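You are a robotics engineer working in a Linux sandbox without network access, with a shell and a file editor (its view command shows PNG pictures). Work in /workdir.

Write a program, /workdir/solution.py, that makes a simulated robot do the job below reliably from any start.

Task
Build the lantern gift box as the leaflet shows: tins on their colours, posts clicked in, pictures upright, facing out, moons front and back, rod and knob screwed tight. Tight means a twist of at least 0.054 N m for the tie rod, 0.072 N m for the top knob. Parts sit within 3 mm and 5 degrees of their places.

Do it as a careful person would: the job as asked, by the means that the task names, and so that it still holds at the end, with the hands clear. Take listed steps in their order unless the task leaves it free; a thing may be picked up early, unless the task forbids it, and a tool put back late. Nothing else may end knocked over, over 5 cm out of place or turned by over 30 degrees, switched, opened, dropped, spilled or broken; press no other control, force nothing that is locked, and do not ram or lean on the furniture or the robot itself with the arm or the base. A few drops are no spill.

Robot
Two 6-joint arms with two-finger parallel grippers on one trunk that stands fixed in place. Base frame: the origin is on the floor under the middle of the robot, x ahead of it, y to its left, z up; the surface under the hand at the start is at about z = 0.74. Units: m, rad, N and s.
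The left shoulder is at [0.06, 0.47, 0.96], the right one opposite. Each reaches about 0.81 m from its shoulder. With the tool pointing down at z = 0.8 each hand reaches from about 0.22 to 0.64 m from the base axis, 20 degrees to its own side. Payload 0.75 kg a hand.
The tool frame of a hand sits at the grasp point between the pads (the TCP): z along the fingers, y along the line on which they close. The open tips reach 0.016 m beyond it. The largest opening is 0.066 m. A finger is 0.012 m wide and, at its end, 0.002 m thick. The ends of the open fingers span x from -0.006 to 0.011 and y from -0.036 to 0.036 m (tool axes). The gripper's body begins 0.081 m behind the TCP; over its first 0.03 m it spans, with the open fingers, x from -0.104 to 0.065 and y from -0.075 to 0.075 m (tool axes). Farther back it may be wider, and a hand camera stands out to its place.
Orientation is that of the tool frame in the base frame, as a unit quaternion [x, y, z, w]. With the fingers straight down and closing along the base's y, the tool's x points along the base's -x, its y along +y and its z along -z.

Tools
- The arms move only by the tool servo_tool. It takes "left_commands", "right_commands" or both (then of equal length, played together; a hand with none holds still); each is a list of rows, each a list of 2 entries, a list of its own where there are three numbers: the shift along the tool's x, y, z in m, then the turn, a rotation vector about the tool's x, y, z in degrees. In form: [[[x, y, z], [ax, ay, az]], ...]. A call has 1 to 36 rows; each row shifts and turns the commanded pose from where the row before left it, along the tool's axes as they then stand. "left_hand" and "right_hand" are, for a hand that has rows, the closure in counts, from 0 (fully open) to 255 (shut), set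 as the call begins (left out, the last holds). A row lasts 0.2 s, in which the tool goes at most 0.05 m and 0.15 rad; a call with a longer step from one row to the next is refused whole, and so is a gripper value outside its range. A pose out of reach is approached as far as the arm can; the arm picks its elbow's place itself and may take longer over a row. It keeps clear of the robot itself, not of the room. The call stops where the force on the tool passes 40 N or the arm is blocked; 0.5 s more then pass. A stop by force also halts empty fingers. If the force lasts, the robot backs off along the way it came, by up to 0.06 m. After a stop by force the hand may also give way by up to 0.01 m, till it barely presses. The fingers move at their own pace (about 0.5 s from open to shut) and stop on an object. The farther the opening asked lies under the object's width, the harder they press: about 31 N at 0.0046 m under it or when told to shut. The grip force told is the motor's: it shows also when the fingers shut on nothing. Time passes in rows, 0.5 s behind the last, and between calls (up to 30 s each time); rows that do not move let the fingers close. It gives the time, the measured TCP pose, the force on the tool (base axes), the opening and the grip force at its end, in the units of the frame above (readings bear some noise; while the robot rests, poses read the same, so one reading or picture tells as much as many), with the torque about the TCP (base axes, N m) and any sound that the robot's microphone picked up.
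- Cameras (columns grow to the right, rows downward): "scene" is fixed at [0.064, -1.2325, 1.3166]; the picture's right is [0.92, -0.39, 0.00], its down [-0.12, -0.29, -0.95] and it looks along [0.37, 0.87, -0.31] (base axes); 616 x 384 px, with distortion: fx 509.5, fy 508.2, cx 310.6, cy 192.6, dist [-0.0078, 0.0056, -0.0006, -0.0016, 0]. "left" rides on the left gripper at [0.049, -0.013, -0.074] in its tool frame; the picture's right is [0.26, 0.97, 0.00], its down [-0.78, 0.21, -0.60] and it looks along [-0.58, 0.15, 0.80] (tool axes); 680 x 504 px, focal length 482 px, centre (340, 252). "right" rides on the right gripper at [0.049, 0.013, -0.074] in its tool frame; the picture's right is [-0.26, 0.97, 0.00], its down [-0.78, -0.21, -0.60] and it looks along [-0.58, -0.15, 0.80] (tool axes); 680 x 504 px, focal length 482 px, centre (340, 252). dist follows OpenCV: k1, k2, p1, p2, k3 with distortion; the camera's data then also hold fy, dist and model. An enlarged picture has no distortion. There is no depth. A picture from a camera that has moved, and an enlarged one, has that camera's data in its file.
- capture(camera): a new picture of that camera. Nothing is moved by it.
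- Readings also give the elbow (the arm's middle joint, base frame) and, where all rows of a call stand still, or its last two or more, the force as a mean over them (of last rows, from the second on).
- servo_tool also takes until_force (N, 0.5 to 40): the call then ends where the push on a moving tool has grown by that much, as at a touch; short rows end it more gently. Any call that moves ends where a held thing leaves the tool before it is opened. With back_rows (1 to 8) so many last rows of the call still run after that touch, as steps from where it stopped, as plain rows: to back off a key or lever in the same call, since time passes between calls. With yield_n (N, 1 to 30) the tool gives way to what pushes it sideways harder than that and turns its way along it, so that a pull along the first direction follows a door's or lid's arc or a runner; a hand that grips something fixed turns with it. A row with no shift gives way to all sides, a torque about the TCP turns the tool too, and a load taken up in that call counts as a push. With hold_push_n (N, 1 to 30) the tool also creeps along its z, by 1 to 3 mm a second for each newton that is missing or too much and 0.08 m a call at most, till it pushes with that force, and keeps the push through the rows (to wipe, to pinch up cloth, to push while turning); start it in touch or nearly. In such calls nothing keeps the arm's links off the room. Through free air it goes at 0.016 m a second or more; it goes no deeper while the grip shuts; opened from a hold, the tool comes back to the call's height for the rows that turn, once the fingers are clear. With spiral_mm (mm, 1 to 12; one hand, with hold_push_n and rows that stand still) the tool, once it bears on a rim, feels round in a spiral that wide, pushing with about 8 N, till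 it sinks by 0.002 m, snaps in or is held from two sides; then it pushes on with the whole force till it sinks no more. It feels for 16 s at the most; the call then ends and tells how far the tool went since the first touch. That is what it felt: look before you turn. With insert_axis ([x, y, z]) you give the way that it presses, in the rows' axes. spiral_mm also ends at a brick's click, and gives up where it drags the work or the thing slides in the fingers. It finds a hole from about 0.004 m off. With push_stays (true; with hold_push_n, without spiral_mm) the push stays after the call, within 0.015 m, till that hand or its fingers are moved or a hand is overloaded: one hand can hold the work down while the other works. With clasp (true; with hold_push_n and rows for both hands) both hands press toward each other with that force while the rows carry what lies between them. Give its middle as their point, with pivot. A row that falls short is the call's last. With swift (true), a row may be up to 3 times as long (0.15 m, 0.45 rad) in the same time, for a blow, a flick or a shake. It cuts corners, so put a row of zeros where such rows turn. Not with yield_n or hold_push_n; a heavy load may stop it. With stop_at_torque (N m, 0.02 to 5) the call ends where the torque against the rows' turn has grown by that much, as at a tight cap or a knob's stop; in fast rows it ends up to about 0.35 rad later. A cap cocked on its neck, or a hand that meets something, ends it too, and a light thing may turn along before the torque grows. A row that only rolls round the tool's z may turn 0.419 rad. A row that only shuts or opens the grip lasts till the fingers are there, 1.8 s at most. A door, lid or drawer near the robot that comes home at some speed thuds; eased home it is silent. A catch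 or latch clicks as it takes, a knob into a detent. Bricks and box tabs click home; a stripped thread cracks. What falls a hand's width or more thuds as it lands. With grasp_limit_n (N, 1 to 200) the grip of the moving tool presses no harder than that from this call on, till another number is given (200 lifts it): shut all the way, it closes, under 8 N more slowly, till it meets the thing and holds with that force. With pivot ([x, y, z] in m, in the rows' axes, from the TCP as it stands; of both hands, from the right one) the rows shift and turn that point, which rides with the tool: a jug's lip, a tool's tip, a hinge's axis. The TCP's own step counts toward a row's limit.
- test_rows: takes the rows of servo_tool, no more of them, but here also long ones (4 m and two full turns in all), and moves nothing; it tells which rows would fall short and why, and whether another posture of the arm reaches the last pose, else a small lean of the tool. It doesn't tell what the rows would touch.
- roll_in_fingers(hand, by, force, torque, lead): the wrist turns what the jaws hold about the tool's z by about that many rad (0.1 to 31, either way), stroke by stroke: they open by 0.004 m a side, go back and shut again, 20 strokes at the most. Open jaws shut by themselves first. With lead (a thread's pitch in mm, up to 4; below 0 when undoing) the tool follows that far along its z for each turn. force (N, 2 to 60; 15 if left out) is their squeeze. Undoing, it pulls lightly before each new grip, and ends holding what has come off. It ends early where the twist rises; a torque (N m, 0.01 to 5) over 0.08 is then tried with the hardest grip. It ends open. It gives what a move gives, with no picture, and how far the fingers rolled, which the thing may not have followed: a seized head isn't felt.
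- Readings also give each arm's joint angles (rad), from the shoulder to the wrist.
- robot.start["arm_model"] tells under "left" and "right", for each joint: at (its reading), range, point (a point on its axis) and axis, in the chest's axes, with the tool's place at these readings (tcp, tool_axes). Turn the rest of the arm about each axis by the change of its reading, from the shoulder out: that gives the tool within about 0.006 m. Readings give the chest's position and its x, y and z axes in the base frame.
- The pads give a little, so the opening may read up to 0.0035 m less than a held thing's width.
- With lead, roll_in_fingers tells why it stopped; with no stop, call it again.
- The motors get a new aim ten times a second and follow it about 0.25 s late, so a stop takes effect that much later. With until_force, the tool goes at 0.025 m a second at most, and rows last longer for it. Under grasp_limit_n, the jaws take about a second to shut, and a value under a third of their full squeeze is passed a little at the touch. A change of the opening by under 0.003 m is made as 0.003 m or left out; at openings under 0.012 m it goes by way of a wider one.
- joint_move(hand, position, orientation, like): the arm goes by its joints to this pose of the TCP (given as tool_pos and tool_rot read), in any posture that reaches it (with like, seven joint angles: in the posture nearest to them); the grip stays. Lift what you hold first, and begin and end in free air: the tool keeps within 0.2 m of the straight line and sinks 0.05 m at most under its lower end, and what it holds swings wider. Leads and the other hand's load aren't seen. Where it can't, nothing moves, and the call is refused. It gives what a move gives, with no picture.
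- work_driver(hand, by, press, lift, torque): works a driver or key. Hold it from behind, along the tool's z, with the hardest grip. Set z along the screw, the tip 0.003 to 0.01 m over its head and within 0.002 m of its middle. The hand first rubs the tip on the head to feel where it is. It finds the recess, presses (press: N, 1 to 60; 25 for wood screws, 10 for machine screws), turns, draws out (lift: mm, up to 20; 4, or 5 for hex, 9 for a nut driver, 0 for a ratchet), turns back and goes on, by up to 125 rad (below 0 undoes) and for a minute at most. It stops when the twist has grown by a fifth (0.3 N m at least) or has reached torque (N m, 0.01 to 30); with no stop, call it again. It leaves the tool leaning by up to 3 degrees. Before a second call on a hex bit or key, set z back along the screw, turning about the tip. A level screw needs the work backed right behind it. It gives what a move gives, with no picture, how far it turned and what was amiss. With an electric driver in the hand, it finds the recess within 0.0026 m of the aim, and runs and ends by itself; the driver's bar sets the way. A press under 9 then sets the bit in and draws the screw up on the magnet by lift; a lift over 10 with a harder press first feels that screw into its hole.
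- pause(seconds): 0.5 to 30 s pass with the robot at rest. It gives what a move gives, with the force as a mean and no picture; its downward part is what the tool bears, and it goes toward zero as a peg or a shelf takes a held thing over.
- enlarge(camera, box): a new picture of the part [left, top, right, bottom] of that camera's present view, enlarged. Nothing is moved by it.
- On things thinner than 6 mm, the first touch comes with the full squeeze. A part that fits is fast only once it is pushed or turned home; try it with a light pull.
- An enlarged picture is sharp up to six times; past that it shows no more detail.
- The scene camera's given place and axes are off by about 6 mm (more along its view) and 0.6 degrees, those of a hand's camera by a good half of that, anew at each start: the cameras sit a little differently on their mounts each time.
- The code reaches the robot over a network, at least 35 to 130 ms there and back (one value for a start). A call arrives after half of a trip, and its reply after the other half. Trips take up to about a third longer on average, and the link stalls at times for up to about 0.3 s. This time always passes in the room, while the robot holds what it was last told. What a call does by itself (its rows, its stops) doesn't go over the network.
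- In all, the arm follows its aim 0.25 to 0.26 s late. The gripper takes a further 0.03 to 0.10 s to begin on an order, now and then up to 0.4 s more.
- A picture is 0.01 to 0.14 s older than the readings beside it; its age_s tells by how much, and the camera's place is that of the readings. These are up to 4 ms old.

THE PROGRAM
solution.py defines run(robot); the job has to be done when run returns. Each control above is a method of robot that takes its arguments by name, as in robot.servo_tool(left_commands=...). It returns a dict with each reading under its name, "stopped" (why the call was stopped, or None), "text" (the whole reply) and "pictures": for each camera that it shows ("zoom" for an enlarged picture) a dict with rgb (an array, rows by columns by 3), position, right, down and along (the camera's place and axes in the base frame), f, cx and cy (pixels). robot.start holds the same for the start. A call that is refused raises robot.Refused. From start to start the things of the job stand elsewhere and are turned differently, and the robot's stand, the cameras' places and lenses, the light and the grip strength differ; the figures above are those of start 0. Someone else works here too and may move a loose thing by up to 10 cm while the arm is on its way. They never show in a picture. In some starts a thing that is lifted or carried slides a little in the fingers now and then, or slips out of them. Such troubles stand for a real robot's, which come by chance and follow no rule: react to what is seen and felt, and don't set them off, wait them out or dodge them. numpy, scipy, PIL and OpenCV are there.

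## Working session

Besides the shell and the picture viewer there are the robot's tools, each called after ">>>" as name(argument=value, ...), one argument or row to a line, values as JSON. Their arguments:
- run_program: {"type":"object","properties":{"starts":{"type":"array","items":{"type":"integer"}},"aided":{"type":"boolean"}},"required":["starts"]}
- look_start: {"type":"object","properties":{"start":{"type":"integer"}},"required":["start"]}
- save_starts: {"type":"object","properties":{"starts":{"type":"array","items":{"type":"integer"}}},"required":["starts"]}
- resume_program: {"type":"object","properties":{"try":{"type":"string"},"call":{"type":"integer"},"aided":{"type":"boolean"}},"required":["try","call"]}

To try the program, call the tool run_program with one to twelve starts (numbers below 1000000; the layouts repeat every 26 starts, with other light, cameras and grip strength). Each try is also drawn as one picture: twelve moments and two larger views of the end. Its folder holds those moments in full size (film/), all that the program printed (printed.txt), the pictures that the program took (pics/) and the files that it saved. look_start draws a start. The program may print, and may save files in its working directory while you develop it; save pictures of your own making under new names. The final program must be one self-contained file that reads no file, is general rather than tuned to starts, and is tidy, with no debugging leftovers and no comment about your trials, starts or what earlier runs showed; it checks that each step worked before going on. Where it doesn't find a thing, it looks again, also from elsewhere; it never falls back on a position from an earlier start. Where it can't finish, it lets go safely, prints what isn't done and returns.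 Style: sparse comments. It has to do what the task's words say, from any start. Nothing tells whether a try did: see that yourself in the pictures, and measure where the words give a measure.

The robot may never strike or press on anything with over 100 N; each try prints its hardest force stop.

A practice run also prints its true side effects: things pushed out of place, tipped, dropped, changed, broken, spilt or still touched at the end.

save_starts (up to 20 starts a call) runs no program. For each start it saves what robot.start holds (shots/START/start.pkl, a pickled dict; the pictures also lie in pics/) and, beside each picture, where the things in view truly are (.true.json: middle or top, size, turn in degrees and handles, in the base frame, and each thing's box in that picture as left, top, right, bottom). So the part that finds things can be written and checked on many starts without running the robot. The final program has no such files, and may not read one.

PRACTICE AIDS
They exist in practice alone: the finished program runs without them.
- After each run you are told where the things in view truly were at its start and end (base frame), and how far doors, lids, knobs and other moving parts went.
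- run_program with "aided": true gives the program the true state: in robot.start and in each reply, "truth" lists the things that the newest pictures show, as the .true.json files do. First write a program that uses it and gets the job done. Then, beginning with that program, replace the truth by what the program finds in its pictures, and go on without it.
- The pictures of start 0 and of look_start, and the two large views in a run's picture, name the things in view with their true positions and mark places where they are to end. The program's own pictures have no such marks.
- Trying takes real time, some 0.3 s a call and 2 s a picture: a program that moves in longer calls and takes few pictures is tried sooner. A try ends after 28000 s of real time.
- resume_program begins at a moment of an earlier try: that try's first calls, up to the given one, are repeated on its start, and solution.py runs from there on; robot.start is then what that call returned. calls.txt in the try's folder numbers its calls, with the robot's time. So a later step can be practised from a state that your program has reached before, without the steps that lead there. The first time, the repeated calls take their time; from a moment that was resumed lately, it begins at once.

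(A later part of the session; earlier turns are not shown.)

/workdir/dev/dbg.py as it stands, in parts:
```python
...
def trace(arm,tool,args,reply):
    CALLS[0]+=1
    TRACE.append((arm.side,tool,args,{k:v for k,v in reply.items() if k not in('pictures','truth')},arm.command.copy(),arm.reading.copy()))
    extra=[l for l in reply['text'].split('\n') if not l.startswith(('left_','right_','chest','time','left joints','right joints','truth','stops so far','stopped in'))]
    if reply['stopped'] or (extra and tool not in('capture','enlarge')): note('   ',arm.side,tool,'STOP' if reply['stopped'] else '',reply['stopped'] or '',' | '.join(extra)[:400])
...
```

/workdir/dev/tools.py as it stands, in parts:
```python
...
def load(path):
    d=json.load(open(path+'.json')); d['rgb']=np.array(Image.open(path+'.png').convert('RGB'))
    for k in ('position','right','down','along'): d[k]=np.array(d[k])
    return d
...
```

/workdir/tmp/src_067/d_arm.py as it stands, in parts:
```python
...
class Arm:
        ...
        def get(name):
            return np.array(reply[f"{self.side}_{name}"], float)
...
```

```bash
cd /workdir && cat src/d_arm.py src/c_parts.py
```

```text
# ---------------------------------------------------------------- arms

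JOINTS = [0, 1, 3, 4, 5, 6]
FRICTION = np.array([5.5, 11, 5.5, 2, 2, 4]) * 1e-3  # how far each joint trails its command (rad)
STIFFNESS = np.array([110, 270, 240, 20, 37, 10])  # N m / rad
PRESS = 4  # of the fingertips when they wipe (N)
STILL = [[0.0, 0.0, 0.0], [0.0, 0.0, 0.0]]


class Chain:
    """Kinematics of one arm, with the elbow up and the wrist bent down."""

    def __init__(self, start, side):
        model = start["arm_model"][side]
        chest = frame(start["chest position"], np.array(start["chest axes"]).T)
        self.home, self.limits = np.array(model["at"])[JOINTS], np.array(model["range"])[JOINTS]
        self.points = apply(chest, np.array(model["point"])[JOINTS])
        self.axes = unit(np.array(model["axis"])[JOINTS] @ chest[:3, :3].T)
        self.tool = chest @ frame(model["tcp"], Rotation.from_matrix(np.array(model["tool_axes"]).T).as_matrix())
        self.shoulder, self.elbow, self.wrist = self.points[[1, 2, 4]]
        self.back = apply(inv(self.tool), self.wrist)
        self.lengths = norm(self.elbow - self.shoulder), norm(self.wrist - self.elbow)
        self.sense = np.sign(self.axes[5] @ self.tool[:3, 2])

    def walk(self, q):
        """The tool's pose and each joint's point and axis."""
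        R, t, points, axes = np.eye(3), np.zeros(3), [], []
        for p, a, d in zip(self.points, self.axes, q - self.home):
            points.append(R @ p + t)
            axes.append(R @ a)
            R = R @ rot(a * d)
            t = points[-1] - R @ p
        return frame(t, R) @ self.tool, np.array(points), np.array(axes)

    def pose(self, q):
        return self.walk(q)[0]

    def jacobian(self, q, at):
        _, points, axes = self.walk(q)
        return np.c_[np.cross(axes, at - points), axes].T

    def strain(self, q, force, at=None):
        """How far the joints' commands must lie beyond them to push with a force."""
        return self.jacobian(q, self.pose(q)[:3, 3] if at is None else at)[:3].T @ force / STIFFNESS

    def stretch(self, T):
        return norm(apply(T, self.back) - self.shoulder) / sum(self.lengths)

    def solve(self, T, roll=0.0, most=0.985):
        """The joint angles for a tool pose, with the last one near roll; None if out of reach."""
        if self.stretch(T) > most:
            return None
        a, (l1, l2), d = self.axes, self.lengths, np.zeros(6)
        now, goal = self.wrist - self.shoulder, apply(T, self.back) - self.shoulder
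        bend = [np.arccos(np.clip((v @ v - l1 ** 2 - l2 ** 2) / (2 * l1 * l2), -1, 1)) for v in (now, goal)]
        d[0], d[2] = turn_about(a[0], now, goal), bend[1] - bend[0]
        bent = self.elbow - self.shoulder + rot(a[2] * d[2]) @ (self.wrist - self.elbow)
        d[1] = turn_about(a[1], bent, rot(-a[0] * d[0]) @ goal)
        rest = (rot(a[0] * d[0]) @ rot(a[1] * (d[1] + d[2]))).T @ T[:3, :3] @ self.tool[:3, :3].T
        d[4] = angle(a[3], rest @ a[5]) - angle(a[3], a[5])
        d[3] = turn_about(a[3], rot(a[4] * d[4]) @ a[5], rest @ a[5])
        d[5] = turn_about(a[5], a[4], rot(-a[4] * d[4]) @ rot(-a[3] * d[3]) @ rest @ a[4])
        q = self.home + d
        q[5] = roll + wrap(q[5] - roll)
        spare = min(np.min(q - self.limits[:, 0]), np.min(self.limits[:, 1] - q), q[4] - 0.03, 2.17 - abs(q[3]))
        return q if spare > (0.17 if most < 0.99 else 0.1) else None


def pose_of(picture):
    axes = np.c_[picture["right"], picture["down"], picture["along"]]
    return frame(picture["position"], Rotation.from_matrix(axes).as_matrix())


class Arm:
    """An arm as it truly stands: its readings, put right by the joint offsets that the pictures show."""

    def __init__(self, robot, side):
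        self.robot, self.side, self.chain = robot, side, Chain(robot.start, side)
        self.sign = 1 if side == "left" else -1
        self.offsets, self.sag = np.zeros(6), np.zeros(6)
        self.load = self.mate = self.aimed = None
        self.snapped = False
        self.hand = Body(side + " hand")
        self.links = [Body(side + " link", link_shape()) for _ in range(2)]
        self.read(robot.start)
        self.command = self.reading.copy()
        self.mount = inv(self.chain.pose(self.reading)) @ pose_of(robot.start["pictures"][side])
        self.camera = Body(side + " camera", camera_shape(), self.mount, self.hand)
        self.bodies = [self.hand, self.camera] + self.links

    def read(self, reply):
        def get(name):
            return np.array(reply[f"{self.side}_{name}"], float)
        told = frame(get("tool_pos"), Rotation.from_quat(get("tool_rot")).as_matrix())
        q = get("joint angles")[JOINTS]
        T, sigma = self.chain.pose(q), spread(0.25, 0.08)
        J = self.chain.jacobian(q, T[:3, 3]) / sigma[:, None]
        miss = np.r_[told[:3, 3] - T[:3, 3], rotvec(told @ inv(T))] / sigma
        self.reading = q + np.linalg.solve(J.T @ J + np.eye(6) / 0.0006 ** 2, J.T @ miss)
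        self.force = get("mean force" if self.side + "_mean force" in reply else "wrist_force")
        self.opening, self.torque = float(get("opening")), get("torque")
        self.hand.shape = hand_shape(round(self.opening / MM))
        self.update()

    def update(self):
        self.q = self.reading + self.offsets
        self.hand.T, points, axes = self.chain.walk(self.q)
        for link, T in zip(self.links, self.link_poses(points, axes)):
            link.T = T

    @staticmethod
    def link_poses(points, axes):
        along = unit([points[2] - points[1], points[4] - points[2]])
        return [frame(p, np.c_[np.cross(axes[1], z), axes[1], z]) for p, z in zip(points[1:3], along)]

    def ghost(self, q):
        """The arm's bodies as they would stand at other joint angles."""
        T, points, axes = self.chain.walk(q)
        return [Body("ghost", b.shape, P) for b, P in zip(self.bodies, [T, T @ self.camera.T] + self.link_poses(points, axes))]

    @property
    def pose(self):
        return self.chain.pose(self.q)

    @property
    def wound(self):
        """How far the hand is rolled clockwise from the middle of its range."""
        return self.chain.sense * self.reading[5]

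    def heading(self, point):
        """The direction from the shoulder to a point, in degrees."""
        return turn_about(EZ, EX, point - self.chain.shoulder) / DEG

    def solve(self, T, near=None):
        q = self.chain.solve(T, (self.q if near is None else near)[5], 0.996)
        if q is None:
            raise Trouble(f"the {self.side} arm can't reach there")
        return q

    def sweep(self, poses, roll=0.0, most=0.97):
        """Joint angles for as many of these poses as the arm reaches in one go."""
        path = []
        for T in poses:
            q = self.chain.solve(T, path[-1][5] if path else roll, most)
            if q is None:
                break
            path.append(q)
        return path

    def call(self, tool, **arguments):
        SPENT[0] -= time.time()  #dbg
        try:
            self.reply = getattr(self.robot, tool)(**arguments)
        except self.robot.Refused as refusal:
            raise Trouble(f"the robot refused a move ({refusal})") from None
        SPENT[0] += time.time()  #dbg
        self.read(self.reply)
        self.mate.read(self.reply)
        self.snapped |= "snap" in self.reply["text"]
        trace(self, tool, arguments, self.reply)  #dbg
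        for arm in (self, self.mate):
            if arm.load is not None and (arm.opening < 0.4 * arm.load.width or f"({arm.side} hand): the held thing left" in self.reply["text"]):
                part, arm.load, self.aimed = arm.load, None, None
                part.attach(None)
                self.rebase()
                raise Missing(part, "slipped from the fingers")
        return self.reply

    def rebase(self):
        """After a stop the command lies at the measured pose, where the arm's weight bears on its friction."""
        self.command, self.sag = self.reading.copy(), -FRICTION * [0, 1, 1, 0, 0, 0]

    def send(self, rows, **options):
        for i in range(0, len(rows), 36):
            reply = self.call("servo_tool", **{self.side + "_commands": rows[i:i + 36]}, **options)
            if reply["stopped"] or ("out of reach" in reply["text"] and "short by 0.0 m and 0.0" not in reply["text"]):
                self.rebase()
                return reply["stopped"] or "out of reach"
        return None

    def follow(self, path, still=1, pace=1.0, extra=0.0, boldness=1.0, touching=False, **options):
        """Goes along a joint path, the commands running ahead by what friction makes each joint trail.

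        When touching, the path goes on from the last one's end, however far the arm was held back from that.
        """
        rows, command = [], self.command + extra
        last, slack = self.q, np.clip((self.command - self.reading - self.sag) / FRICTION, -1, 1)
        if touching and self.aimed is not None:
            last, slack = self.aimed
        T, travel = self.chain.pose(self.command), np.zeros(6)
        for q in path:
            step = np.where(np.abs(q - last) > 0.0009, q - last, 0)
            edge = np.where(step == 0, slack, np.sign(step) * np.maximum(boldness, np.sign(step) * slack))
            command = command + step + (edge - slack) * FRICTION
            last, slack, travel = last + step, edge, travel + np.abs(step)
            goal = self.chain.pose(command)
            rows += rows_between(T, goal, pace)
            T = goal
        stopped = self.send(rows + [STILL] * still, **options)
        self.aimed = (last, slack) if touching and not stopped else None
        if self.aimed is not None:
            self.command = command
        elif not stopped:
            slack = np.where(travel > 0.03, slack, np.clip(slack + (last - self.q) / FRICTION, -1, 1))
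            self.command = self.reading + np.clip(command - self.reading, -0.06, 0.06)
            self.sag = self.command - self.reading - slack * FRICTION
        return stopped

    def ease(self):
        """Stops pushing: the command comes back to where the arm stands."""
        command = self.reading + self.sag
        if not self.send(rows_between(self.chain.pose(self.command), self.chain.pose(command), 0.1) + [STILL]):
            self.command = command
        self.aimed = None

    def strain(self, force, at=None):
        return self.chain.strain(self.q, force, at)

    def line(self, T, step=0.02):
        """The joint path that takes the tool straight to a pose."""
        start = self.pose
        change = untwist(inv(start) @ T)
        n = int(max(norm(change[:3]) / step, norm(change[3:]) / (step * 5))) + 1
        path = [self.q]
        for k in range(n):
            path.append(self.solve(blend(start, T, (k + 1) / n), path[-1]))
        return path[1:]

    def move(self, T, step=0.02, **options):
        return self.follow(self.line(T, step), **options)

    def lift(self, height, start=None, step=0.01, still=0):
        """Goes straight up from a pose, as far as the arm reaches."""
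        start = self.pose if start is None else start
        heights = np.linspace(0, height, int(height / step) + 2)[1:]
        self.follow(self.sweep([shifted(start, EZ * h) for h in heights], self.q[5], 0.996), still=max(still, 1))

    def settle(self, T, at=None, within=(1.0, 1.0, 1.5), tries=6):
        """Corrects the pose till the point `at` of the goal is met within so many mm."""
        at = T[:3, 3] if at is None else at
        goal, extra = self.solve(T), 0.0
        for n in range(tries + 1):
            miss = apply(self.pose @ inv(T), at) - at
            if n == tries or (norm(miss / MM / within) < 1 and norm(rotvec(self.pose @ inv(T))) < 1.0 * DEG):
                note("      settle", n, miss / MM, rotvec(self.pose @ inv(T)) / DEG)  #dbg
                return miss
            before = self.q
            if self.follow([goal], still=2, extra=extra, boldness=0.8):
                raise Trouble(f"the {self.side} arm met something")
            stuck = (np.abs(goal - self.q) > 0.002) & (np.abs(self.q - before) < 0.001)
            extra = stuck * np.sign(goal - self.q) * FRICTION * 0.3

    def drag(self, path):
        """Pulls something along a joint path, and then a little harder each time till it has caught up."""
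        end, lead, stopped = self.chain.pose(path[-1]), np.zeros(3), self.follow(path, still=2, touching=True)
        for _ in range(8):
            lag = (end - self.pose)[:3, 3] * [1, 1, 0]
            note("dragged", stopped, self.force, (end - self.pose)[:3, 3] / MM, rotvec(end @ inv(self.pose)) / DEG)  #dbg
            if stopped or norm(lag) < 0.0035:
                return
            lead += unit(lag) * min(norm(lag), 0.005)
            stopped = self.follow([self.solve(shifted(end, lead))], still=2, touching=True)

    def touch(self, q):
        """Feels down for what lies under the fingertips at these joint angles."""
        for height in (0.035, 0.008):
            self.settle(shifted(self.chain.pose(q), EZ * height), within=(2, 2, 4), tries=3)
        sag = self.sag
        self.follow([], still=12, hold_push_n=PRESS)
        note("   touched", (self.pose - self.chain.pose(q))[:3, 3] / MM, self.force)  #dbg
        self.command, self.sag = self.reading + sag + FRICTION * np.sign(self.strain(-EZ)) * [0, 1, 1, 0, 0, 0], sag

    def wipe(self, path):
        """Follows a path pressing lightly on what lies under it, and lifts off."""
        self.touch(path[0])
        sag = self.sag
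        self.follow([q + self.q - path[0] for q in path[1:]], still=2, pace=0.15, touching=True, hold_push_n=PRESS)
        note("   wiped", (self.pose - self.chain.pose(path[-1]))[:3, 3] / MM, self.force)  #dbg
        self.lift(0.04)
        self.command, self.sag = self.command + sag - self.sag, sag

    def roll(self, turn, drop=0.0, pace=0.35, **options):
        """Rolls the hand about its fingers, clockwise as seen from the wrist."""
        n = int(abs(turn) / pace) + 1
        goal = self.solve(self.chain.pose(self.command) @ frame(EZ * drop, rot(EZ * turn)), self.command + self.chain.sense * turn)
        stopped = self.send([[[0.0, 0.0, drop / n], [0.0, 0.0, turn / n / DEG]]] * n, **options)
        if not stopped:
            self.command = goal
        self.aimed = None
        return stopped

    def grip(self, opening, force=200):
        counts = int(np.clip(255 * (1 - opening / 0.066), 0, 255))
        self.send([STILL] * (3 if force == 200 else 6), grasp_limit_n=force, **{self.side + "_hand": counts})

    def capture(self, keep=False):
        """A view that rides on the hand or, to be kept, stays where it was taken."""
        CALLS[0] += 1  #dbg
        SPENT[1] -= time.time()  #dbg
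        picture = self.robot.capture(camera=self.side)["pictures"][self.side]
        SPENT[1] += time.time()  #dbg
        hand, camera = self.ghost(self.q)[:2]
        return View(picture, camera, [hand]) if keep else View(picture, self.camera)


def rows_between(A, B, pace=1.0):
    change = untwist(inv(A) @ B)
    n = int(max(norm(change[:3]) / 0.045, norm(change[3:]) / 0.14) / pace) + 1
    poses = [blend(A, B, k / n) for k in range(n + 1)]
    steps = [untwist(inv(a) @ b) for a, b in zip(poses, poses[1:])]
    return [[step[:3].tolist(), (step[3:] / DEG).tolist()] for step in steps]


class Calibration:
    """Joint offsets, camera mounts and landmark poses from the places where the cameras saw the landmarks."""

    def __init__(self, arms):
        self.arms, self.sightings, self.marks = arms, [], {}
        self.mounts = {arm: (arm.camera.T.copy(), np.diag(spread((3.5, 3.5, 5), 0.35) ** 2)) for arm in arms}

    def add(self, arm, body, covariance):
        mark = self.marks.setdefault(body, Body(body.name, T=body.pose.copy()))
        self.sightings.append((arm, arm.reading.copy(), mark, inv(body.pose) @ arm.camera.pose, covariance))

    def knows(self, arm):
        return any(sighting[0] is arm for sighting in self.sightings)

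    def count(self, arm, body):
        return sum(sighting[0] is arm and sighting[2] is self.marks.get(body) for sighting in self.sightings)

    def forget(self, body):
        """What was seen of the body still counts, but says nothing of where it is from now on."""
        self.marks.pop(body, None)

    def solve(self):
        marks = list(dict.fromkeys(s[2] for s in self.sightings))
        size = 24 + 6 * len(marks)
        for _ in range(5):
            H, g, misses = np.zeros((size, size)), np.zeros(size), []

            def term(miss, covariance, blocks, robust=False):
                J, W = np.zeros((6, size)), np.linalg.inv(covariance)
                for i, block in blocks:
                    J[:, i:i + 6] = block
                W = W / (1 + robust * miss @ W @ miss / 20)
                H[:] += J.T @ W @ J
                g[:] -= J.T @ W @ miss
            for k, arm in enumerate(self.arms):
                mount, covariance = self.mounts[arm]
                term(arm.offsets, np.diag(np.array([1.2, 1, 1, 2.5, 2.5, 3]) * DEG) ** 2, [(12 * k, np.eye(6))])
                term(untwist(inv(mount) @ arm.camera.T), covariance, [(12 * k + 6, np.eye(6))])
            for k, mark in enumerate(marks):
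                flat = level(*mark.place[:2], TABLE + FEET * (mark.name == "base"), yaw_of(mark.T))
                term(untwist(inv(flat) @ mark.T), np.diag(spread((500, 500, 1), (0.1, 0.1, 90)) ** 2), [(24 + 6 * k, np.eye(6))])
            for arm, reading, mark, seen, covariance in self.sightings:
                q = reading + arm.offsets
                camera = arm.chain.pose(q) @ arm.camera.T
                J = np.kron(np.eye(2), camera[:3, :3].T) @ arm.chain.jacobian(q, camera[:3, 3])
                noise = covariance + J @ J.T * 0.0006 ** 2 + np.diag(spread(0.15, 0.02) ** 2)
                miss, i = untwist(inv(mark.T @ seen) @ camera), 12 * self.arms.index(arm)
                term(miss, noise, [(i, J), (i + 6, np.eye(6)), (24 + 6 * marks.index(mark), -adjoint(inv(seen)))], _ > 1)
                misses.append(miss @ np.linalg.solve(noise, miss))  #dbg
            steps = np.linalg.solve(H, g).reshape(-1, 6)
            for k, arm in enumerate(self.arms):
                arm.offsets = arm.offsets + steps[2 * k]
                arm.camera.T = arm.camera.T @ twist(steps[2 * k + 1])
            for mark, step in zip(marks, steps[4:]):
                mark.T = mark.T @ twist(step)
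        self.misses = np.array(misses)  #dbg
        for arm in self.arms:
            arm.update()
        for body, mark in self.marks.items():
            body.T = mark.T.copy()
# ---------------------------------------------------------------- the kit and the grippers (mm)

TABLE = 0.74
FEET = 0.002  # under the base (m)
CORNERS = ((1, 1), (-1, 1), (-1, -1), (1, -1))
DECK, WELL, WELL_DEPTH, SOCKET, STUD = 30.0, 29.0, 14.0, 66.0, 9.5
TIN_HEIGHT, POST_HEIGHT, TENON, ROD_HEIGHT, PANEL_HEIGHT = 84.0, 144.0, 14.0, 214.0, 128.0
KNOB_HEIGHT, KNOB_SEAT, RACK_TOP, TRAY_TOP = 35.5, 204.0, 27.0, 9.0
PANEL_HALF = 0.0622  # mean of half its width and half its height (m)
KNOB_MIDDLE = EZ * 0.02  # of its head (m)
FINGERTIP = np.array([0.0033, 0.0, 0.0141])  # in the tool frame (m)
# half width of eaves and skirt, height of eaves, half width, foot and top of the collar
LARGE_ROOF, SMALL_ROOF = (93.9, 80, 8.2, 21.8, 29.9, 52.0), (53.8, 27, 5.3, 15.8, 21.0, 35.1)
BLOSSOMS = ((-2.25, 38.7), (-22.5, 48.65), (24.6, 51.0), (0.0, 78.85), (-26.9, 99.15))
TIN_SLOTS = [(-75, y, 17) for y in (-102, -34, 34, 102)]
POST_SLOTS = [(0, y, 13) for y in (-104, -52, 0, 52)]
ROD_SLOT = (0, 104, 5)
PANEL_SLOTS = [(x, y, 11) for x in (80, 140) for y in (-68, 68)]


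def square(half, z, x=0.0, y=0.0):
    return [(x + a * half, y + b * half, z) for a, b in CORNERS]


def quarters():
    return [rot(EZ * k * np.pi / 2) for k in range(4)]


def ring(half, z, n=4):
    return [R @ (half, t, z) for R in quarters() for t in np.linspace(-half, half, n, endpoint=False)]


def column(z0, z1, n):
    return [(0, 0, z) for z in np.linspace(z0, z1, n)]


def base_shape():
    S = Shape().box((-85, -85, 0), (85, 85, DECK))
    S.mark("red", ring(78, DECK) + ring(55, DECK, 2)).mark("red", ring(100, DECK / 2), -1)
    S.mark("red", square(WELL, DECK - WELL_DEPTH), -3).mark("vivid", square(WELL, DECK - WELL_DEPTH), 6)
    S.outline(square(85, DECK), EZ, RED)
    for R in quarters():
        S.line(R @ (85, -85, 0), R @ (85, 85, 0), EZ, R @ EX, contrast=RED)
        S.line(R @ (85, 85, 0), R @ (85, 85, DECK), R @ (-1, -1, 0), R @ EX, R @ EY, RED)
    for a, b in CORNERS:
        S.outline(square(6.25, DECK, a * SOCKET, b * SOCKET), EZ, RED, hole=True)
        S.circle(np.array([a * WELL, b * WELL, DECK]), 20.73, RED, hole=True)
    S.bore("tin", square(WELL, DECK - WELL_DEPTH), DECK, 21).bore("post", square(SOCKET, DECK - TENON), DECK, 9)
    return S.lathe([(3, DECK), (3, DECK + 8), (2, DECK + 9)], GOLD)


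def rack_shape():
    S = Shape().box((-110, -140, 0), (170, 140, RACK_TOP), ANY)
    for x, y, _ in TIN_SLOTS:
        S.circle(np.array([x, y, RACK_TOP]), 21.5, ANY, hole=True)
    S.bore("tin", TIN_SLOTS, RACK_TOP, 21.5).bore("post", POST_SLOTS, RACK_TOP, 9).bore("rod", [ROD_SLOT], RACK_TOP, 7)
    return S.bore("panel", PANEL_SLOTS, RACK_TOP, 3, 121)


def tin_shape():
    S = Shape().lathe([(20, 0.4), (20, TIN_HEIGHT - 0.4)], ANY).mark("vivid", square(9, TIN_HEIGHT) + column(40, 60, 2))
    S.circle(EZ * (TIN_HEIGHT - 0.4), 19.7, ANY, rim=True)
    S.circle(EZ * 0.4, 19.7, ANY, normal=-EZ, rim=True)
    return S.band(20.1, 21.2, 23.4).band(20.1, 63.3, 65.5)


def post_shape():
    S = Shape().box((-8.87, -8.87, TENON), (8.87, 8.87, POST_HEIGHT - 0.15), DARK)
    S.box((-5.87, -5.87, 0.15), (5.87, 5.87, TENON), GOLD).mark("dark", column(50, 130, 6))
    for R in quarters():
        S.line(R @ (5.25, -2.4, POST_HEIGHT), R @ (5.25, 2.4, POST_HEIGHT), R @ -EX, EZ, contrast=GOLD)
        for s in (-1, 1):
            S.line(R @ (2.4, 2.4 * s, POST_HEIGHT), R @ (5.25, 2.4 * s, POST_HEIGHT), R @ EY * -s, EZ, contrast=GOLD)
            S.line(R @ (8.9, 2.35 * s, TENON + 2), R @ (8.9, 2.35 * s, POST_HEIGHT - 2), R @ EY * -s, R @ (0.06, s, 0), R @ (-1, s, 0), GOLD)
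    return S


def rod_shape():
    S = Shape().lathe([(5.9, 0), (5.9, 197.5), (3, 201.5)], ANY).lathe([(2.9, 201.5), (2.9, 212.5)], GOLD)
    S.circle(EZ * 0, 5.7, ANY, normal=-EZ, rim=True)
    S.circle(EZ * (ROD_HEIGHT - 0.5), 2, GOLD, rim=True)
    return S.mark("gold", column(50, 190, 8))


def panel_shape(picture=None):
    S = Shape().box((-1.5, -60.4, 0), (1.5, 60.4, PANEL_HEIGHT), ANY)

    def arc(y, z, r, angles, contrast):
        out = np.c_[0 * angles, np.cos(angles * DEG), np.sin(angles * DEG)]
        S.samples((-1.5, y, z) + r * out, np.cross(EX, out), -out, -EX, ANY, contrast)
    for s in (-1, 1):
        S.line((-1.5, 56.3 * s, 2), (-1.5, 56.3 * s, PANEL_HEIGHT - 2), EY * s, -EX, contrast=GOLD)
    if picture == "blossoms":
        for (y, z), petal in itertools.product(BLOSSOMS, range(36, 360, 72)):
            arc(y + 5.4 * np.cos(petal * DEG), z + 5.4 * np.sin(petal * DEG), 4.2, petal + np.linspace(-55, 55, 7), RED)
        return S
    if picture == "moon":
        arc(-2.25, 82.3, 27, np.arange(0, 360, 2), WARM)
    for half, margin, hole in ((53, 4.5, False), (51.3, 6.2, True)):
        S.outline([(-1.5, a * half, margin if b < 0 else PANEL_HEIGHT - margin) for a, b in CORNERS], -EX, WARM, hole)
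    return S


def roof_shape(half, skirt, eave, collar, foot, top):
    S = Shape().solid(square(half, eave) + square(half, eave + 3.8) + square(collar, 0.7 * foot + 0.3 * eave))
    S.box((-collar, -collar, eave), (collar, collar, top)).box((-skirt, -skirt, 0), (skirt, skirt, eave))
    for R in quarters():
        out = R @ EX
        S.line(R @ (half, -half, eave + 3.8), R @ (half, half, eave + 3.8), -out, EZ + 0.12 * out, contrast=RED)
        S.line(R @ (half, -half, eave), R @ (half, half, eave), EZ, out, contrast=WARM)
        S.line(R @ (collar, -collar, foot), R @ (collar, collar, foot), EZ, out, contrast=GOLD)
        S.line(R @ (collar, -collar, top), R @ (collar, collar, top), -EZ, out, contrast=GOLD)
        S.line(R @ (collar, collar, foot), R @ (collar, collar, top), R @ (-1, -1, 0), out, R @ EY, GOLD)
    S.outline(square(6.85, top), EZ, RED, hole=True)
    return S.mark("red", ring(half - 7, eave + 4) + ring(collar + 14, foot - 8, 2)).mark("red", ring(half + 9, eave), -1)


def knob_shape():
    S = Shape().lathe([(10.8, 0.2), (10.8, 13.6)], GOLD).lathe([(14.4, 13.6), (14.4, 26.2), (1.5, KNOB_HEIGHT)], GOLD)
    S.circle(EZ * 0.2, 10.8, GOLD, normal=-EZ, rim=True)
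    S.circle(EZ * 13.6, 14.4, GOLD, normal=-EZ, rim=True)
    S.circle(EZ * 26.2, 14.4, GOLD, rim=True)
    return S.mark("gold", column(3, 30, 4) + square(6, 20)).mark("gold", ring(24, 17, 2) + column(-20, 54, 2), -0.6)


@functools.lru_cache(None)
def hand_shape(opening):
    """Fingers and gripper body in the tool frame."""
    S = Shape()
    for s in (-1, 1):
        def at(*p):
            return (np.reshape(p, (-1, 3)) + [0, opening / 2, 0]) * [1, s, 1]
        A, B, C, E, F = at(8.2, -0.4, 14.1, -1.5, -0.4, 14.1, -20.85, 5, -38.5, 8.05, 2.35, 14.1, 18.6, 24.9, -38.5)
        S.solid(np.vstack([A, B, C, E, F, at(-1.5, 2.3, 14.1, 18.6, 5, -38.5, -20.8, 25, -38.5,
                                             -30, 8, -65, -30, 28, -65, 19, 8, -81, 19, 28, -81, -26, 8, -81, -26, 28, -81)]))
        S.solid(np.vstack([at(x, y, z) for y in (6, 28) for x, z in ((17, -38), (26, -44), (30, -53), (27, -63), (17, -67))]))
        for a, b, share in ((A, B, 1), (B, C, 0.6), (E, F, 0.5)):
            S.line(a, a + share * (b - a), (A + B + C + F) / 4 - a, 0.5 * EX - EZ, contrast=DARK)
    S.box((-24, -76, -103), (24, 76, -81)).box((-30, -32, -215), (40, 32, -103))
    return S.box((-105, -26, -145), (-30, 26, -86)).box((24, -22, -106), (62, 22, -88))


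def camera_shape():
    return Shape().box((-9, -9, -19), (9, 9, -1))


def link_shape():
    return Shape().box((-35, -35, -25), (35, 35, 330))


def room_shape():
    """The robot's stand, the leaflet with the wall behind it, and the end of the table that others use."""
    S = Shape().box((-300, -800, 786), (178, 800, 836)).box((750, -800, 600), (1000, 800, 1300))
    return S.box((280, 520, 600), (750, 900, 900))
```

```bash
cd /workdir && cat dev/e19.py dev/e20.py dev/drop.py dev/res.py; cat build.py; ls runs | tail -15
```

```text
SEGMENTS=[(6,8),(8,11),(11,14),(14,24)]
V={}
@guarded
def run(robot):
    job,p=pick(robot,['063_start121/found727.pkl'])
    panel=[p for p in job.panels if p.parent is None][0]; arm=job.left
    job.astray=[panel]; job.stray=0; job.recover()
    for n in range(9):
        V.update([dict(push=.011,hold=.011,down=0),dict(push=.009,hold=.015,down=0),dict(push=.009,hold=.015,down=1.5)][n%3])
        note('VARIANT',V)
        try:
            job.pick_up_panel(arm,panel); note('OUTCOME ok')
            arm.move(shifted(arm.pose,-0.015*(EY+EZ)),0.005)
            arm.load=None; panel.attach(None); arm.grip(0.066); arm.move(shifted(arm.pose,np.array([0,0.05,0.03])))
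        except Trouble as t:
            note('OUTCOME',t)
        job.astray=[panel]; job.recover()
@guarded
def run(robot):
    job=Lantern(robot)
    if RNG.random()<.55: dropping(job,range(13,17),0.55,17,320,(.2,.8,0))
    else: dropping(job,range(17,20),0.8,21,260,(.3,.65,.05))
DROP={}; RNG=np.random.default_rng()
_follow=Arm.follow
def follow(s,path,*a,**k):
    if s.load is not None and DROP:
        fr=[f.function for f in __import__('inspect').stack(0)[1:5]]
        kind,share=DROP['kind'],DROP.get('share')
        if kind=='late' and fr[0]=='travel': DROP['kind']='way'
        elif (kind=='lift' and fr[0]=='lift') or (kind in('way','end') and fr[0]=='travel'):
            DROP.clear(); n=len(path) if kind=='end' else max(1,int(len(path)*(share or RNG.uniform(.4 if kind=='lift' else .1,1))))
            _follow(s,path[:n],still=1)
            part,s.load=s.load,None; part.attach(None); note('DROP',part.name,kind,part.place)
            s.grip(part.width+.012); s.grip(0.0); s.aimed=None; s.rebase()
            raise Missing(part,'was dropped on purpose')
    return _follow(s,path,*a,**k)
Arm.follow=follow
def dropping(job,which,chance,last,cap=260,kinds=(.35,.6,.05)):
    steps=job.steps()
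    while job.done<last:
        K=job.done; note('STEP',K,steps[K][0]); c=CALLS[0]; CAP[0]=c+cap+100*(K in(12,19))
        if K in which and RNG.random()<chance: DROP.update(kind=RNG.choice(['lift','way','end'],p=kinds))
        if 13<=K<=16 and DROP.get('kind')=='way' and RNG.random()<.35: DROP['kind']='late'
        armed=dict(DROP)
        try: trouble=job.persist(steps[K][1])
        except Enough: trouble='capped'
        DROP.clear(); CAP[0]=1e9
        if armed or trouble: note('OUTCOME',steps[K][0],armed.get('kind'),trouble or 'ok',CALLS[0]-c)
        if trouble:
            print(steps[K][0],trouble)
            save(job,f'fail{K}')
            break
        job.done+=1; save(job,f'step{job.done}')
    for arm in job.arms: job.let_go(arm)
class Enough(BaseException): pass
CAP=[1e9]; _call=Arm.call
def call(s,*a,**k):
    if CALLS[0]>CAP[0]: CAP[0]=1e9; raise Enough()
    return _call(s,*a,**k)
Arm.call=call
_find_part=Kit.find_part
def find_part(s,part):
    _find_part(s,part); save(s,f'found{CALLS[0]}')
Kit.find_part=find_part
_capture=Arm.capture
def capture(s,keep=False):
    CALLS[0] += 1
    r=s.robot.capture(camera=s.side); picture=r["pictures"][s.side]
    TRUTH[:]=r.get('truth',[])
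    hand, camera = s.ghost(s.q)[:2]
    return View(picture, camera, [hand]) if keep else View(picture, s.camera)
TRUTH=[]; Arm.capture=capture
_study=Kit.study
def study(s,views,part,last):
    r=_study(s,views,part,last); c=apply(part.pose,part.shape.ball[0])
    t=[t for t in TRUTH if part.name in t['name']]
    if t:
        t=min(t,key=lambda t:norm(np.array(t['centre'])-c)); note('   TRUTH',r,t['name'],t['centre'],t['yaw'],'err',(c-t['centre'])/MM,'axis',part.pose[:3,2],part.parent and part.parent.name)
    return r
Kit.study=study
def pick(robot,paths):
    q=np.array(robot.start['left_joint angles'])[JOINTS]
    best=min(paths,key=lambda p:norm(restore(robot,'/workdir/runs/'+p).left.reading-q))
    job=restore(robot,'/workdir/runs/'+best)
    for t in job.tins: t.shape=tin_shape()
    for p in job.panels: p.shape=panel_shape('moon' if p in job.moons else 'blossoms')
    note('RESTORED',best); return job,best
def upto(job,n):
    steps=job.steps; job.steps=lambda:steps()[:n]
    global save
    _save=save
    def save(j,name):
        s=j.__dict__.pop('steps'); _save(j,name); j.steps=s
import sys,glob,re
final='final' in sys.argv
parts=[open(f).read().rstrip('\n')+'\n' for f in sorted(glob.glob('src/*.py'))]
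s='\n\n'.join(parts)
if final:
    s=''.join(l for l in s.splitlines(True) if not l.rstrip().endswith('#dbg'))
else:
    s+='\n\n'+open('dev/dbg.py').read()
    for f in sys.argv[1:]: s+='\n\n'+open(f).read()
open('solution.py','w').write(s)
compile(s,'solution.py','exec')
066_start109
066_start110
066_start111
067_start112
067_start113
067_start114
067_start115
067_start116
067_start117
067_start118
067_start119
067_start120
067_start121
067_start122
067_start123
```

```bash
cd /workdir && grep -n "class Part" -A32 src/b_vision.py; grep -n "class Trouble" -B1 -A22 src/*.py | head -60; grep -nE "DROP|OUTCOME|RETRY|STOP|STEP 19" runs/067_start113/log.txt | cut -c1-220 | tail -22
```

```text
214:class Part(Body):
215-    """Something to build in. Once taken, it has a grip (the tool's pose on it) and a goal (its pose on the base)."""
216-
217-    def __init__(self, name, shape, width, slot=None, rack=None):
218-        self.slot = None if slot is None else frame(np.array(slot) * MM)
219-        super().__init__(name, shape, self.slot, rack)
220-        self.width = width * MM
221-        self.grip = self.goal = self.origin = None
222-        self.fast, self.turned, self.drags = False, 0.0, []
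223-
224-
225-class View:
226-    def __init__(self, picture, camera, blockers=()):
227-        self.camera, self.rgb, self.blockers = camera, picture["rgb"], blockers
228-        self.image = cv2.GaussianBlur(self.rgb.astype(np.float32), (0, 0), 0.8)
229-        self.f, self.centre = picture["f"], np.array([picture["cx"], picture["cy"]]) - 0.5
230-        self.size = np.array(self.rgb.shape[1::-1])
231-
232-    def project(self, P):
233-        C = apply(inv(self.camera.pose), P)
234-        return C[..., :2] / np.maximum(C[..., 2:], 1e-4) * self.f + self.centre
235-
236-    def nearness(self, P):
237-        """How many times larger than usual these points, and the model's flaws, show."""
238-        return np.clip(0.24 / np.linalg.norm(P - self.camera.place, axis=-1), 1, 4)
239-
240-    def inside(self, uv, margin=4):
241-        return ((uv > margin) & (uv < self.size - margin)).all(-1)
242-
243-    def ray(self, uv):
244-        uv = np.asarray(uv, float)
245-        return np.concatenate([(uv - self.centre) / self.f, np.ones_like(uv[..., :1])], -1) @ self.camera.pose[:3, :3].T
246-
src/a_geom.py-14-
src/a_geom.py:15:class Trouble(Exception):
src/a_geom.py-16-    pass
src/a_geom.py-17-
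src/a_geom.py-18-
src/a_geom.py-19-class NoView(Trouble):
src/a_geom.py-20-    pass
src/a_geom.py-21-
src/a_geom.py-22-
src/a_geom.py-23-class NoGrip(Trouble):
src/a_geom.py-24-    pass
src/a_geom.py-25-
src/a_geom.py-26-
src/a_geom.py-27-class Missing(Trouble):
src/a_geom.py-28-    def __init__(self, body, what="isn't where it was"):
src/a_geom.py-29-        super().__init__(f"the {body.name} {what}")
src/a_geom.py-30-        self.body = body
src/a_geom.py-31-
src/a_geom.py-32-
src/a_geom.py-33-# ---------------------------------------------------------------- geometry
src/a_geom.py-34-
src/a_geom.py-35-def unit(v):
src/a_geom.py-36-    v = np.asarray(v, float)
src/a_geom.py-37-    return v / np.maximum(np.linalg.norm(v, axis=-1, keepdims=True), 1e-12)
509:[704]     right servo_tool STOP stopped in row 6 (right hand): the held thing left the tool; the commanded pose is now the measured one 
510:[704] RETRY the large roof slipped from the fingers ['place_roof:2573', 'travel:1292', 'follow:2872', 'follow:991', 'send:967', 'call:2899', 'call:958']
539:[749] OUTCOME the large roof way ok 61
553:[762] DROP small roof way [ 0.28 -0.    1.05]
554:[764] RETRY the small roof was dropped on purpose ['place_roof:2573', 'travel:1292', 'follow:2875']
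579:[793] RETRY the small roof has slid in the fingers ['place_roof:2577', 'mind:2133']
597:[827] OUTCOME the small roof way ok 78
599:[827] STEP 19 the top knob
616:[845] DROP knob way [ 0.27 -0.02  1.06]
618:[847] RETRY the knob was dropped on purpose ['place_knob:2643', 'travel:1292', 'follow:2875']
728:[1024]     right servo_tool STOP stopped in row 1 (right hand): the held thing left the tool; the commanded pose is now the measured one 
729:[1024] RETRY the knob isn't between the fingers ['place_knob:2646', 'screw:2342']
747:[1065] RETRY the knob isn't in its place ['place_knob:2646', 'screw:2350']
765:[1101] RETRY the knob isn't in its place ['place_knob:2646', 'screw:2350']
783:[1139] RETRY the knob isn't in its place ['place_knob:2646', 'screw:2350']
801:[1176] RETRY the knob isn't in its place ['place_knob:2646', 'screw:2350']
808:[1188] OUTCOME the top knob way capped 361
```

```bash
cd /workdir && sed -n 685,750p runs/067_start113/log.txt | cut -c1-200; grep -n "def attach" -A8 src/b_vision.py
```

```text
[932]    watch knob [(32, 0.64), (93, 0.76), (558, 0.82), (256, 0.89)] [5.4, 5.1, 5.1, 5.2, 1.5, 5.0] [ 0.15  0.11 -0.22  0.23  0.11 -0.  ] [0.34 0.01 0.17 0.22 0.16 0.04]
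[933]       settle 0 [ 0.32  0.84 -0.86] [ 0.4  -0.15 -0.04]
[934]       push [ 0.   0.  -0.5  0.   0.   0. ] [ 0.  0. -2.] -> [-0.01 -1.21 -4.67 -0.3   0.09 -0.06] [4.9 9.2 9.9]
[935]       push [ 0.   0.  -2.5  0.   0.   0. ] [ 0.  0. -5.] -> [ 0.02 -1.58 -4.44 -0.27 -0.02 -0.17] [-1.  -5.2  3.8]
[937]    watch knob [(34, 0.74), (106, 0.83), (534, 0.81), (197, 0.7)] [6.4, 6.1, 6.1, 1.5, 6.1, 6.2] [ 0.14 -0.02  0.11  0.45 -1.5  -0.  ] [-0.3  -0.12 -0.21  0.27  0.15 -0.03]
[937]    seen [-0.87 -1.03 -4.14  0.18  1.43 -0.14]
[938]    turned 1.52 0.09 0.027 []
[942]       settle 3 [ 0.05 -0.5  -0.8 ] [-0.25  0.24  0.02]
[945]       settle 2 [-0.29  1.06  2.08] [ 0.37 -0.01  0.08]
[948]    turned 6.89 0.07 0.027 []
[949]       settle 0 [0.53 1.05 1.  ] [ 0.07 -0.21  0.  ]
[952]       settle 2 [0.18 0.99 1.39] [ 0.38 -0.2   0.35]
[955]    turned 12.27 0.07 0.027 []
[956]       settle 0 [ 0.38 -0.38  0.61] [ 0.43 -0.15  0.  ]
[959]       settle 2 [-0.24  0.09  1.4 ] [ 0.07 -0.31  0.05]
[962]    turned 17.65 0.05 0.027 []
[963]       settle 0 [0.13 0.21 0.5 ] [-0.09 -0.34  0.  ]
[966]       settle 2 [ 1.1   0.25 -0.51] [-0.05  0.    0.43]
[969]    turned 23.03 0.06 0.0273 []
[970]       settle 0 [-0.84 -0.61 -3.37] [-0.72  0.14 -0.  ]
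[972]       settle 1 [ 0.67 -0.39 -0.18] [-0.14  0.23  0.52]
[975]    turned 28.41 0.1 0.027 []
[976]       settle 0 [0.55 0.97 1.29] [ 0.4  -0.05  0.  ]
[979]       settle 2 [-0.7   0.39  1.65] [0.29 0.03 0.35]
[982]    turned 33.78 0.08 0.0273 []
[983]       settle 0 [ 0.16 -0.41  1.18] [ 0.44 -0.39  0.  ]
[985]       settle 1 [-0.62  0.4   0.36] [0.07 0.07 0.44]
[988]    turned 38.99 0.07 0.027 []
[989]       settle 0 [0.67 0.01 0.83] [ 0.12 -0.03  0.  ]
[992]       settle 2 [ 0.18 -0.11  1.39] [ 0.3  -0.02 -0.05]
[995]    turned 39.43 0.06 0.027 [-0.01]
[996]       settle 0 [-0.2  -0.41  1.18] [ 0.13 -0.5   0.  ]
[999]    turned 39.88 0.12 0.027 [0.05]
[1000]       settle 0 [-0.9  -0.32 -0.29] [ 0.04 -0.26  0.  ]
[1003]    turned 40.32 0.06 0.027 [-0.01]
[1006]       settle 2 [ 0.57 -0.41  3.07] [ 0.01 -0.   -0.02]
[1009]    turned 40.76 0.09 0.027 [0.02]
[1012]       settle 2 [0.63 0.24 0.22] [ 0.15  0.03 -0.13]
[1015]    turned 41.2 0.06 0.027 [-0.01]
[1016]       settle 0 [ 0.16 -0.88 -0.97] [ 0.13 -0.08 -0.  ]
[1019]    turned 41.65 0.1 0.027 [0.03]
[1020]     right servo_tool   right hand out of reach, approached as far as the arm can: row 1 (row 1: the arm can't take that pose from this posture; short by 0.0 m and 0.052 rad)
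[1023]       settle 3 [ 0.54 -1.99 13.51] [ 1.16 -0.49 -0.11]
[1024]     right servo_tool STOP stopped in row 1 (right hand): the held thing left the tool; the commanded pose is now the measured one 
[1024] RETRY the knob isn't between the fingers ['place_knob:2646', 'screw:2342']
[1030]    viewpoint 0.91 False [[ 0.74  0.25 -0.63]
 [ 0.09 -0.06  1.16]]
[1032]    seated knob (57, 0.72) [ 0.6  -0.13 -0.21  0.03  0.14  0.  ] [-0.34  1.67 -0.41 -0.06  0.06  0.15]
[1032] SAVED found1032 real 2080
[1035]    confirm knob (92, 0.9108910891089109) [ 0.15 -0.74 -0.32  0.02 -0.05  0.  ]
[1038]       settle 3 [-0.67  0.08  0.36] [-0.09  0.11  0.09]
[1042]       settle 3 [-0.41  0.43 -0.88] [-0.25  0.21 -0.1 ]
[1043]    gripped 27.0 [-0.14 -0.42 -0.07  0.19 -0.03  0.1 ]
[1044]    turned 42.09 0.16 0.027 [0.09]
[1047]       settle 2 [-0.4   0.45  2.73] [ 0.36 -0.15  0.16]
[1050]    turned 42.54 0.22 0.0273 [0.15]
[1051]       settle 0 [-0.34  0.11  0.36] [ 0.13 -0.03  0.  ]
[1054]    turned 42.98 0.06 0.027 [-0.01]
[1055]       settle 0 [ 0.3  -0.48 -0.01] [ 0.15 -0.04  0.  ]
[1059]       settle 3 [0.2  1.2  4.08] [ 0.55 -0.53  0.02]
[1062]    turned 43.42 0.17 0.027 [0.1]
[1065]    seated knob (0, 0.0) [0. 0. 0. 0. 0. 0.] [ 0.  0.  0.  0.  0. -0.]
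[1065] RETRY the knob isn't in its place ['place_knob:2646', 'screw:2350']
[1069]    viewpoint 0.93 False [[ 0.43  0.65 -0.63]
 [ 0.17 -0.16  1.16]]
[1071]    seated knob (45, 0.58) [ 0.19 -0.09 -0.46  0.04  0.04 -0.  ] [-0.83  2.01  0.02  0.04  0.16 -0.06]
206:    def attach(self, parent):
207-        pose = self.pose
208-        self.parent, self.T = parent, rigid(pose if parent is None else inv(parent.pose) @ pose)
209-
210-    def rides_on(self, other):
211-        return self is other or (self.parent is not None and self.parent.rides_on(other))
212-
213-
214-class Part(Body):
```

```bash
cd /workdir && cat dev/dbg.py | head -70; python - <<'E'
import pickle
t=pickle.load(open('runs/067_start113/trace.pkl','rb'))
print(type(t),len(t))
for e in t:
    if 1015<=e[0]<=1025: print([ (x if not isinstance(x,dict) else {k:(v if k!='right_commands' else v[:2]) for k,v in x.items()}) for x in e])
E
```

```text
import pickle, time, sys
np.set_printoptions(precision=2, suppress=True, linewidth=200)
LOG=open('log.txt','w'); CALLS=[0]; SPENT=[0,0]; TRACE=[]
def note(*a):
    print(f'[{CALLS[0]}]',*a,file=LOG); LOG.flush()
def trace(arm,tool,args,reply):
    CALLS[0]+=1
    TRACE.append((arm.side,tool,args,{k:v for k,v in reply.items() if k not in('pictures','truth')},arm.command.copy(),arm.reading.copy()))
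    extra=[l for l in reply['text'].split('\n') if not l.startswith(('left_','right_','chest','time','left joints','right joints','truth','stops so far','stopped in'))]
    if reply['stopped'] or (extra and tool not in('capture','enlarge')): note('   ',arm.side,tool,'STOP' if reply['stopped'] else '',reply['stopped'] or '',' | '.join(extra)[:400])
SNAPS=[0]
def snap(view,bodies,scene,tag=''):
    im=view.rgb.copy()
    for b in bodies:
        if b.shape is None: continue
        P,n,c=view.edges(b,scene)
        if not len(P): continue
        uv=view.project(apply(b.pose,P)); sc=view.nearness(apply(b.pose,P)); o,ok=view.search(uv,n*sc[:,None],c,2); ok&=np.abs(o)<.9
        for u,k in zip(uv,ok): cv2.circle(im,(int(u[0]*16),int(u[1]*16)),11,(0,255,255) if k else (255,0,255),-1,cv2.LINE_AA,4)
    SNAPS[0]+=1
    cv2.imwrite(f's{CALLS[0]:04d}_{SNAPS[0]}_{tag}.jpg',im[...,::-1],[1,92])
def truths(robot,name): return [t for t in robot.start['truth'] if t['name']==name]
def rod_truth(robot):
    if 'truth' not in robot.start: return ''
    r=robot.capture(camera='scene'); CALLS[0]+=1
    t={t['name']:t for t in r['truth']}
    b=t['lantern base']
    return [b['yaw']]+[(t[n]['centre'],round(wrap(t[n]['yaw']-b['yaw'],360))) for n in t if 'rod' in n or 'knob' in n]

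def guarded(f):
    def run(robot):
        import traceback
        try: f(robot)
        except Exception: note('CRASH',traceback.format_exc()); print(traceback.format_exc().splitlines()[-1])
        note('END real',round(time.time()-T0),np.round(SPENT),'cpu',round(time.process_time()))
        pickle.dump(TRACE,open('trace.pkl','wb'))
    return run
Shape.holes=()
<class 'list'> 999Traceback (most recent call last):
  File "<stdin>", line 5, in <module>
TypeError: '<=' not supported between instances of 'int' and 'str'
```

```bash
cd /workdir && python - <<'E'
import pickle,numpy as np
np.set_printoptions(precision=3,suppress=True,linewidth=200)
t=pickle.load(open('runs/067_start113/trace.pkl','rb'))
i=[k for k,e in enumerate(t) if "short by 0.0 m and 0.052" in e[3]['text']][0]
for e in t[i-6:i+6]:
    r=e[3]; print(e[0],len(e[2].get(e[0]+'_commands',[])),e[2].get(e[0]+'_hand'),r['right_tool_pos'],r['right_joint angles'],e[4],r['right_opening'])
print(t[i][3]['text'])
E
grep -l "out of reach" runs/05[1-6]*/log.txt runs/06[67]*/log.txt | wc -l; grep -h "out of reach" runs/05[1-6]*/log.txt runs/06[67]*/log.txt | grep -v "0.0 m and 0.00" | cut -c1-230 | head -20
```

```text
left 1 None [0.2848, -0.2055, 0.92] [0.648, -0.047, 0.0, 2.19, 0.525, 0.846, -1.4] [1.144 0.594 1.083 0.009 1.412 1.334] 0.066
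left 8 None [0.2848, -0.2055, 0.92] [0.648, -0.047, 0.0, 2.19, 0.525, 0.846, -1.4] [1.144 0.602 1.091 0.009 1.412 1.334] 0.066
left 3 131 [0.2848, -0.2055, 0.92] [0.648, -0.047, 0.0, 2.19, 0.525, 0.846, -1.4] [1.144 0.602 1.09  0.009 1.413 0.884] 0.066
left 3 255 [0.2848, -0.2055, 0.92] [0.648, -0.047, 0.0, 2.19, 0.525, 0.846, -1.4] [1.144 0.602 1.09  0.009 1.413 0.884] 0.066
left 1 None [0.2848, -0.2055, 0.92] [0.648, -0.047, 0.0, 2.19, 0.525, 0.846, -1.4] [1.144 0.602 1.09  0.009 1.413 0.884] 0.066
left 8 None [0.2848, -0.2055, 0.92] [0.648, -0.047, 0.0, 2.19, 0.525, 0.846, -1.4] [1.144 0.61  1.095 0.009 1.413 0.884] 0.066
left 3 131 [0.2848, -0.2055, 0.92] [0.648, -0.047, 0.0, 2.19, 0.525, 0.846, -1.4] [1.144 0.61  1.095 0.009 1.413 0.434] 0.066
left 3 255 [0.2848, -0.2055, 0.92] [0.648, -0.047, 0.0, 2.19, 0.525, 0.846, -1.4] [1.144 0.61  1.095 0.009 1.413 0.434] 0.066
left 1 None [0.2848, -0.2055, 0.92] [0.648, -0.047, 0.0, 2.19, 0.525, 0.846, -1.4] [1.144 0.61  1.095 0.009 1.413 0.434] 0.066
left 8 None [0.2848, -0.2055, 0.92] [0.648, -0.047, 0.0, 2.19, 0.525, 0.846, -1.4] [1.144 0.618 1.1   0.009 1.413 0.434] 0.066
left 3 131 [0.2848, -0.2055, 0.92] [0.648, -0.047, 0.0, 2.19, 0.525, 0.846, -1.4] [ 1.144  0.618  1.1    0.008  1.414 -0.016] 0.066
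left 3 None [0.2848, -0.2055, 0.92] [0.648, -0.047, 0.0, 2.19, 0.525, 0.846, -1.4] [ 1.144  0.618  1.1    0.008  1.414 -0.016] 0.066
time: 805.2
left_tool_pos: [0.2807, -0.008, 0.9402]
left_tool_rot: [0.343, 0.939, -0.012, 0.02]
left_wrist_force: [-1.6, 4.2, -1.0]
left_mean force: [-1.52, 3.23, -1.3]
left_torque: [-0.08, -0.04, -0.02]
left_opening: 0.0321
left_grasp_force: 0.0
left_joint angles: [1.143, 0.606, 0.0, 1.077, -0.01, 1.415, 0.443]
left_elbow: [0.1512, 0.27, 1.1729]
left hand out of reach, approached as far as the arm can: row 1 (row 1: the arm can't take that pose from this posture; short by 0.0 m and 0.052 rad)
right_tool_pos: [0.2848, -0.2055, 0.92]
right_tool_rot: [0.741, -0.634, -0.166, -0.145]
right_wrist_force: [-0.4, 0.1, -0.6]
right_mean force: [-0.25, 0.08, -0.19]
right_torque: [-0.02, 0.01, 0.02]
right_opening: 0.066
right_grasp_force: 0.1
right_joint angles: [0.648, -0.047, 0.0, 2.19, 0.525, 0.846, -1.4]
right_elbow: [0.096, -0.443, 1.2628]
left joints allow a turn about the tool's z of: [3.491, -2.618]
chest position: [-0.0002, 0.0002, 0.9601]
chest axes: [[1.0, 0.0, 0.0], [0.0, 1.0, 0.0], [0.0, 0.0, 1.0]]
34
[398]     left servo_tool   left hand out of reach, approached as far as the arm can: row 1 (row 1: the arm can't take that pose from this posture; short by 0.0 m and 0.052 rad)
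[55]     right servo_tool   right hand out of reach, approached as far as the arm can: row 1 (row 1: the arm would meet the robot's body; short by 0.004 m and 0.0 rad)
[55] dragged out of reach [ 9.3 -7.4  2.3] [-6.97  1.06 -2.74] [0.63 0.65 3.22]
[47]     right servo_tool   right hand out of reach, approached as far as the arm can: row 1 (row 1: the arm would meet the robot's body; short by 0.005 m and 0.0 rad)
[47] dragged out of reach [  1.5 -10.8  -0.9] [-9.2   4.99  2.26] [0.57 0.36 1.18]
[48]     right servo_tool   right hand out of reach, approached as far as the arm can: row 19 (row 19: the arm would meet the robot's body; short by 0.004 m and 0.0 rad)
[48] dragged out of reach [ 6.9  6.6 -1.8] [-55.99  12.04  -4.37] [0.04 0.74 1.11]
[404]     left servo_tool   left hand out of reach, approached as far as the arm can: row 1 (row 1: the arm can't take that pose from this posture; short by 0.0 m and 0.052 rad)
[408]     left servo_tool   left hand out of reach, approached as far as the arm can: row 1 (row 1: the arm can't take that pose from this posture; short by 0.0 m and 0.052 rad)
[47]     right servo_tool   right hand out of reach, approached as far as the arm can: row 19 (row 19: the arm would meet the robot's body; short by 0.011 m and 0.0 rad)
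[47] dragged out of reach [ 6.7  9.1 -3.6] [-35.24  14.46   1.03] [0.03 0.63 1.9 ]
[46]     right servo_tool   right hand out of reach, approached as far as the arm can: row 32 (row 32: the arm would meet the robot's body; short by 0.01 m and 0.0 rad)
[46] dragged out of reach [ -2.7 -12.1   4.7] [-21.19  77.88   1.49] [0.59 0.29 1.  ]
[452]     left servo_tool   left hand out of reach, approached as far as the arm can: row 1 (row 1: the arm can't take that pose from this posture; short by 0.0 m and 0.052 rad)
[456]     left servo_tool   left hand out of reach, approached as far as the arm can: row 1 (row 1: the arm can't take that pose from this posture; short by 0.0 m and 0.052 rad)
[46]     right servo_tool   right hand out of reach, approached as far as the arm can: row 29 (row 29: the arm would meet the robot's body; short by 0.008 m and 0.0 rad)
[46] dragged out of reach [ 6.7  6.2 -4.3] [-39.98 110.43  -1.36] [-0.06  0.44 -0.02]
[52]     right servo_tool   right hand out of reach, approached as far as the arm can: row 1 (row 1: the arm would meet the robot's body; short by 0.004 m and 0.0 rad)
[52] dragged out of reach [ 6.1 -8.1 -0.4] [-17.11   9.62   2.86] [0.43 0.73 2.07]
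[47]     right servo_tool   right hand out of reach, approached as far as the arm can: row 1 (row 1: the arm would meet the robot's body; short by 0.005 m and 0.0 rad)
```

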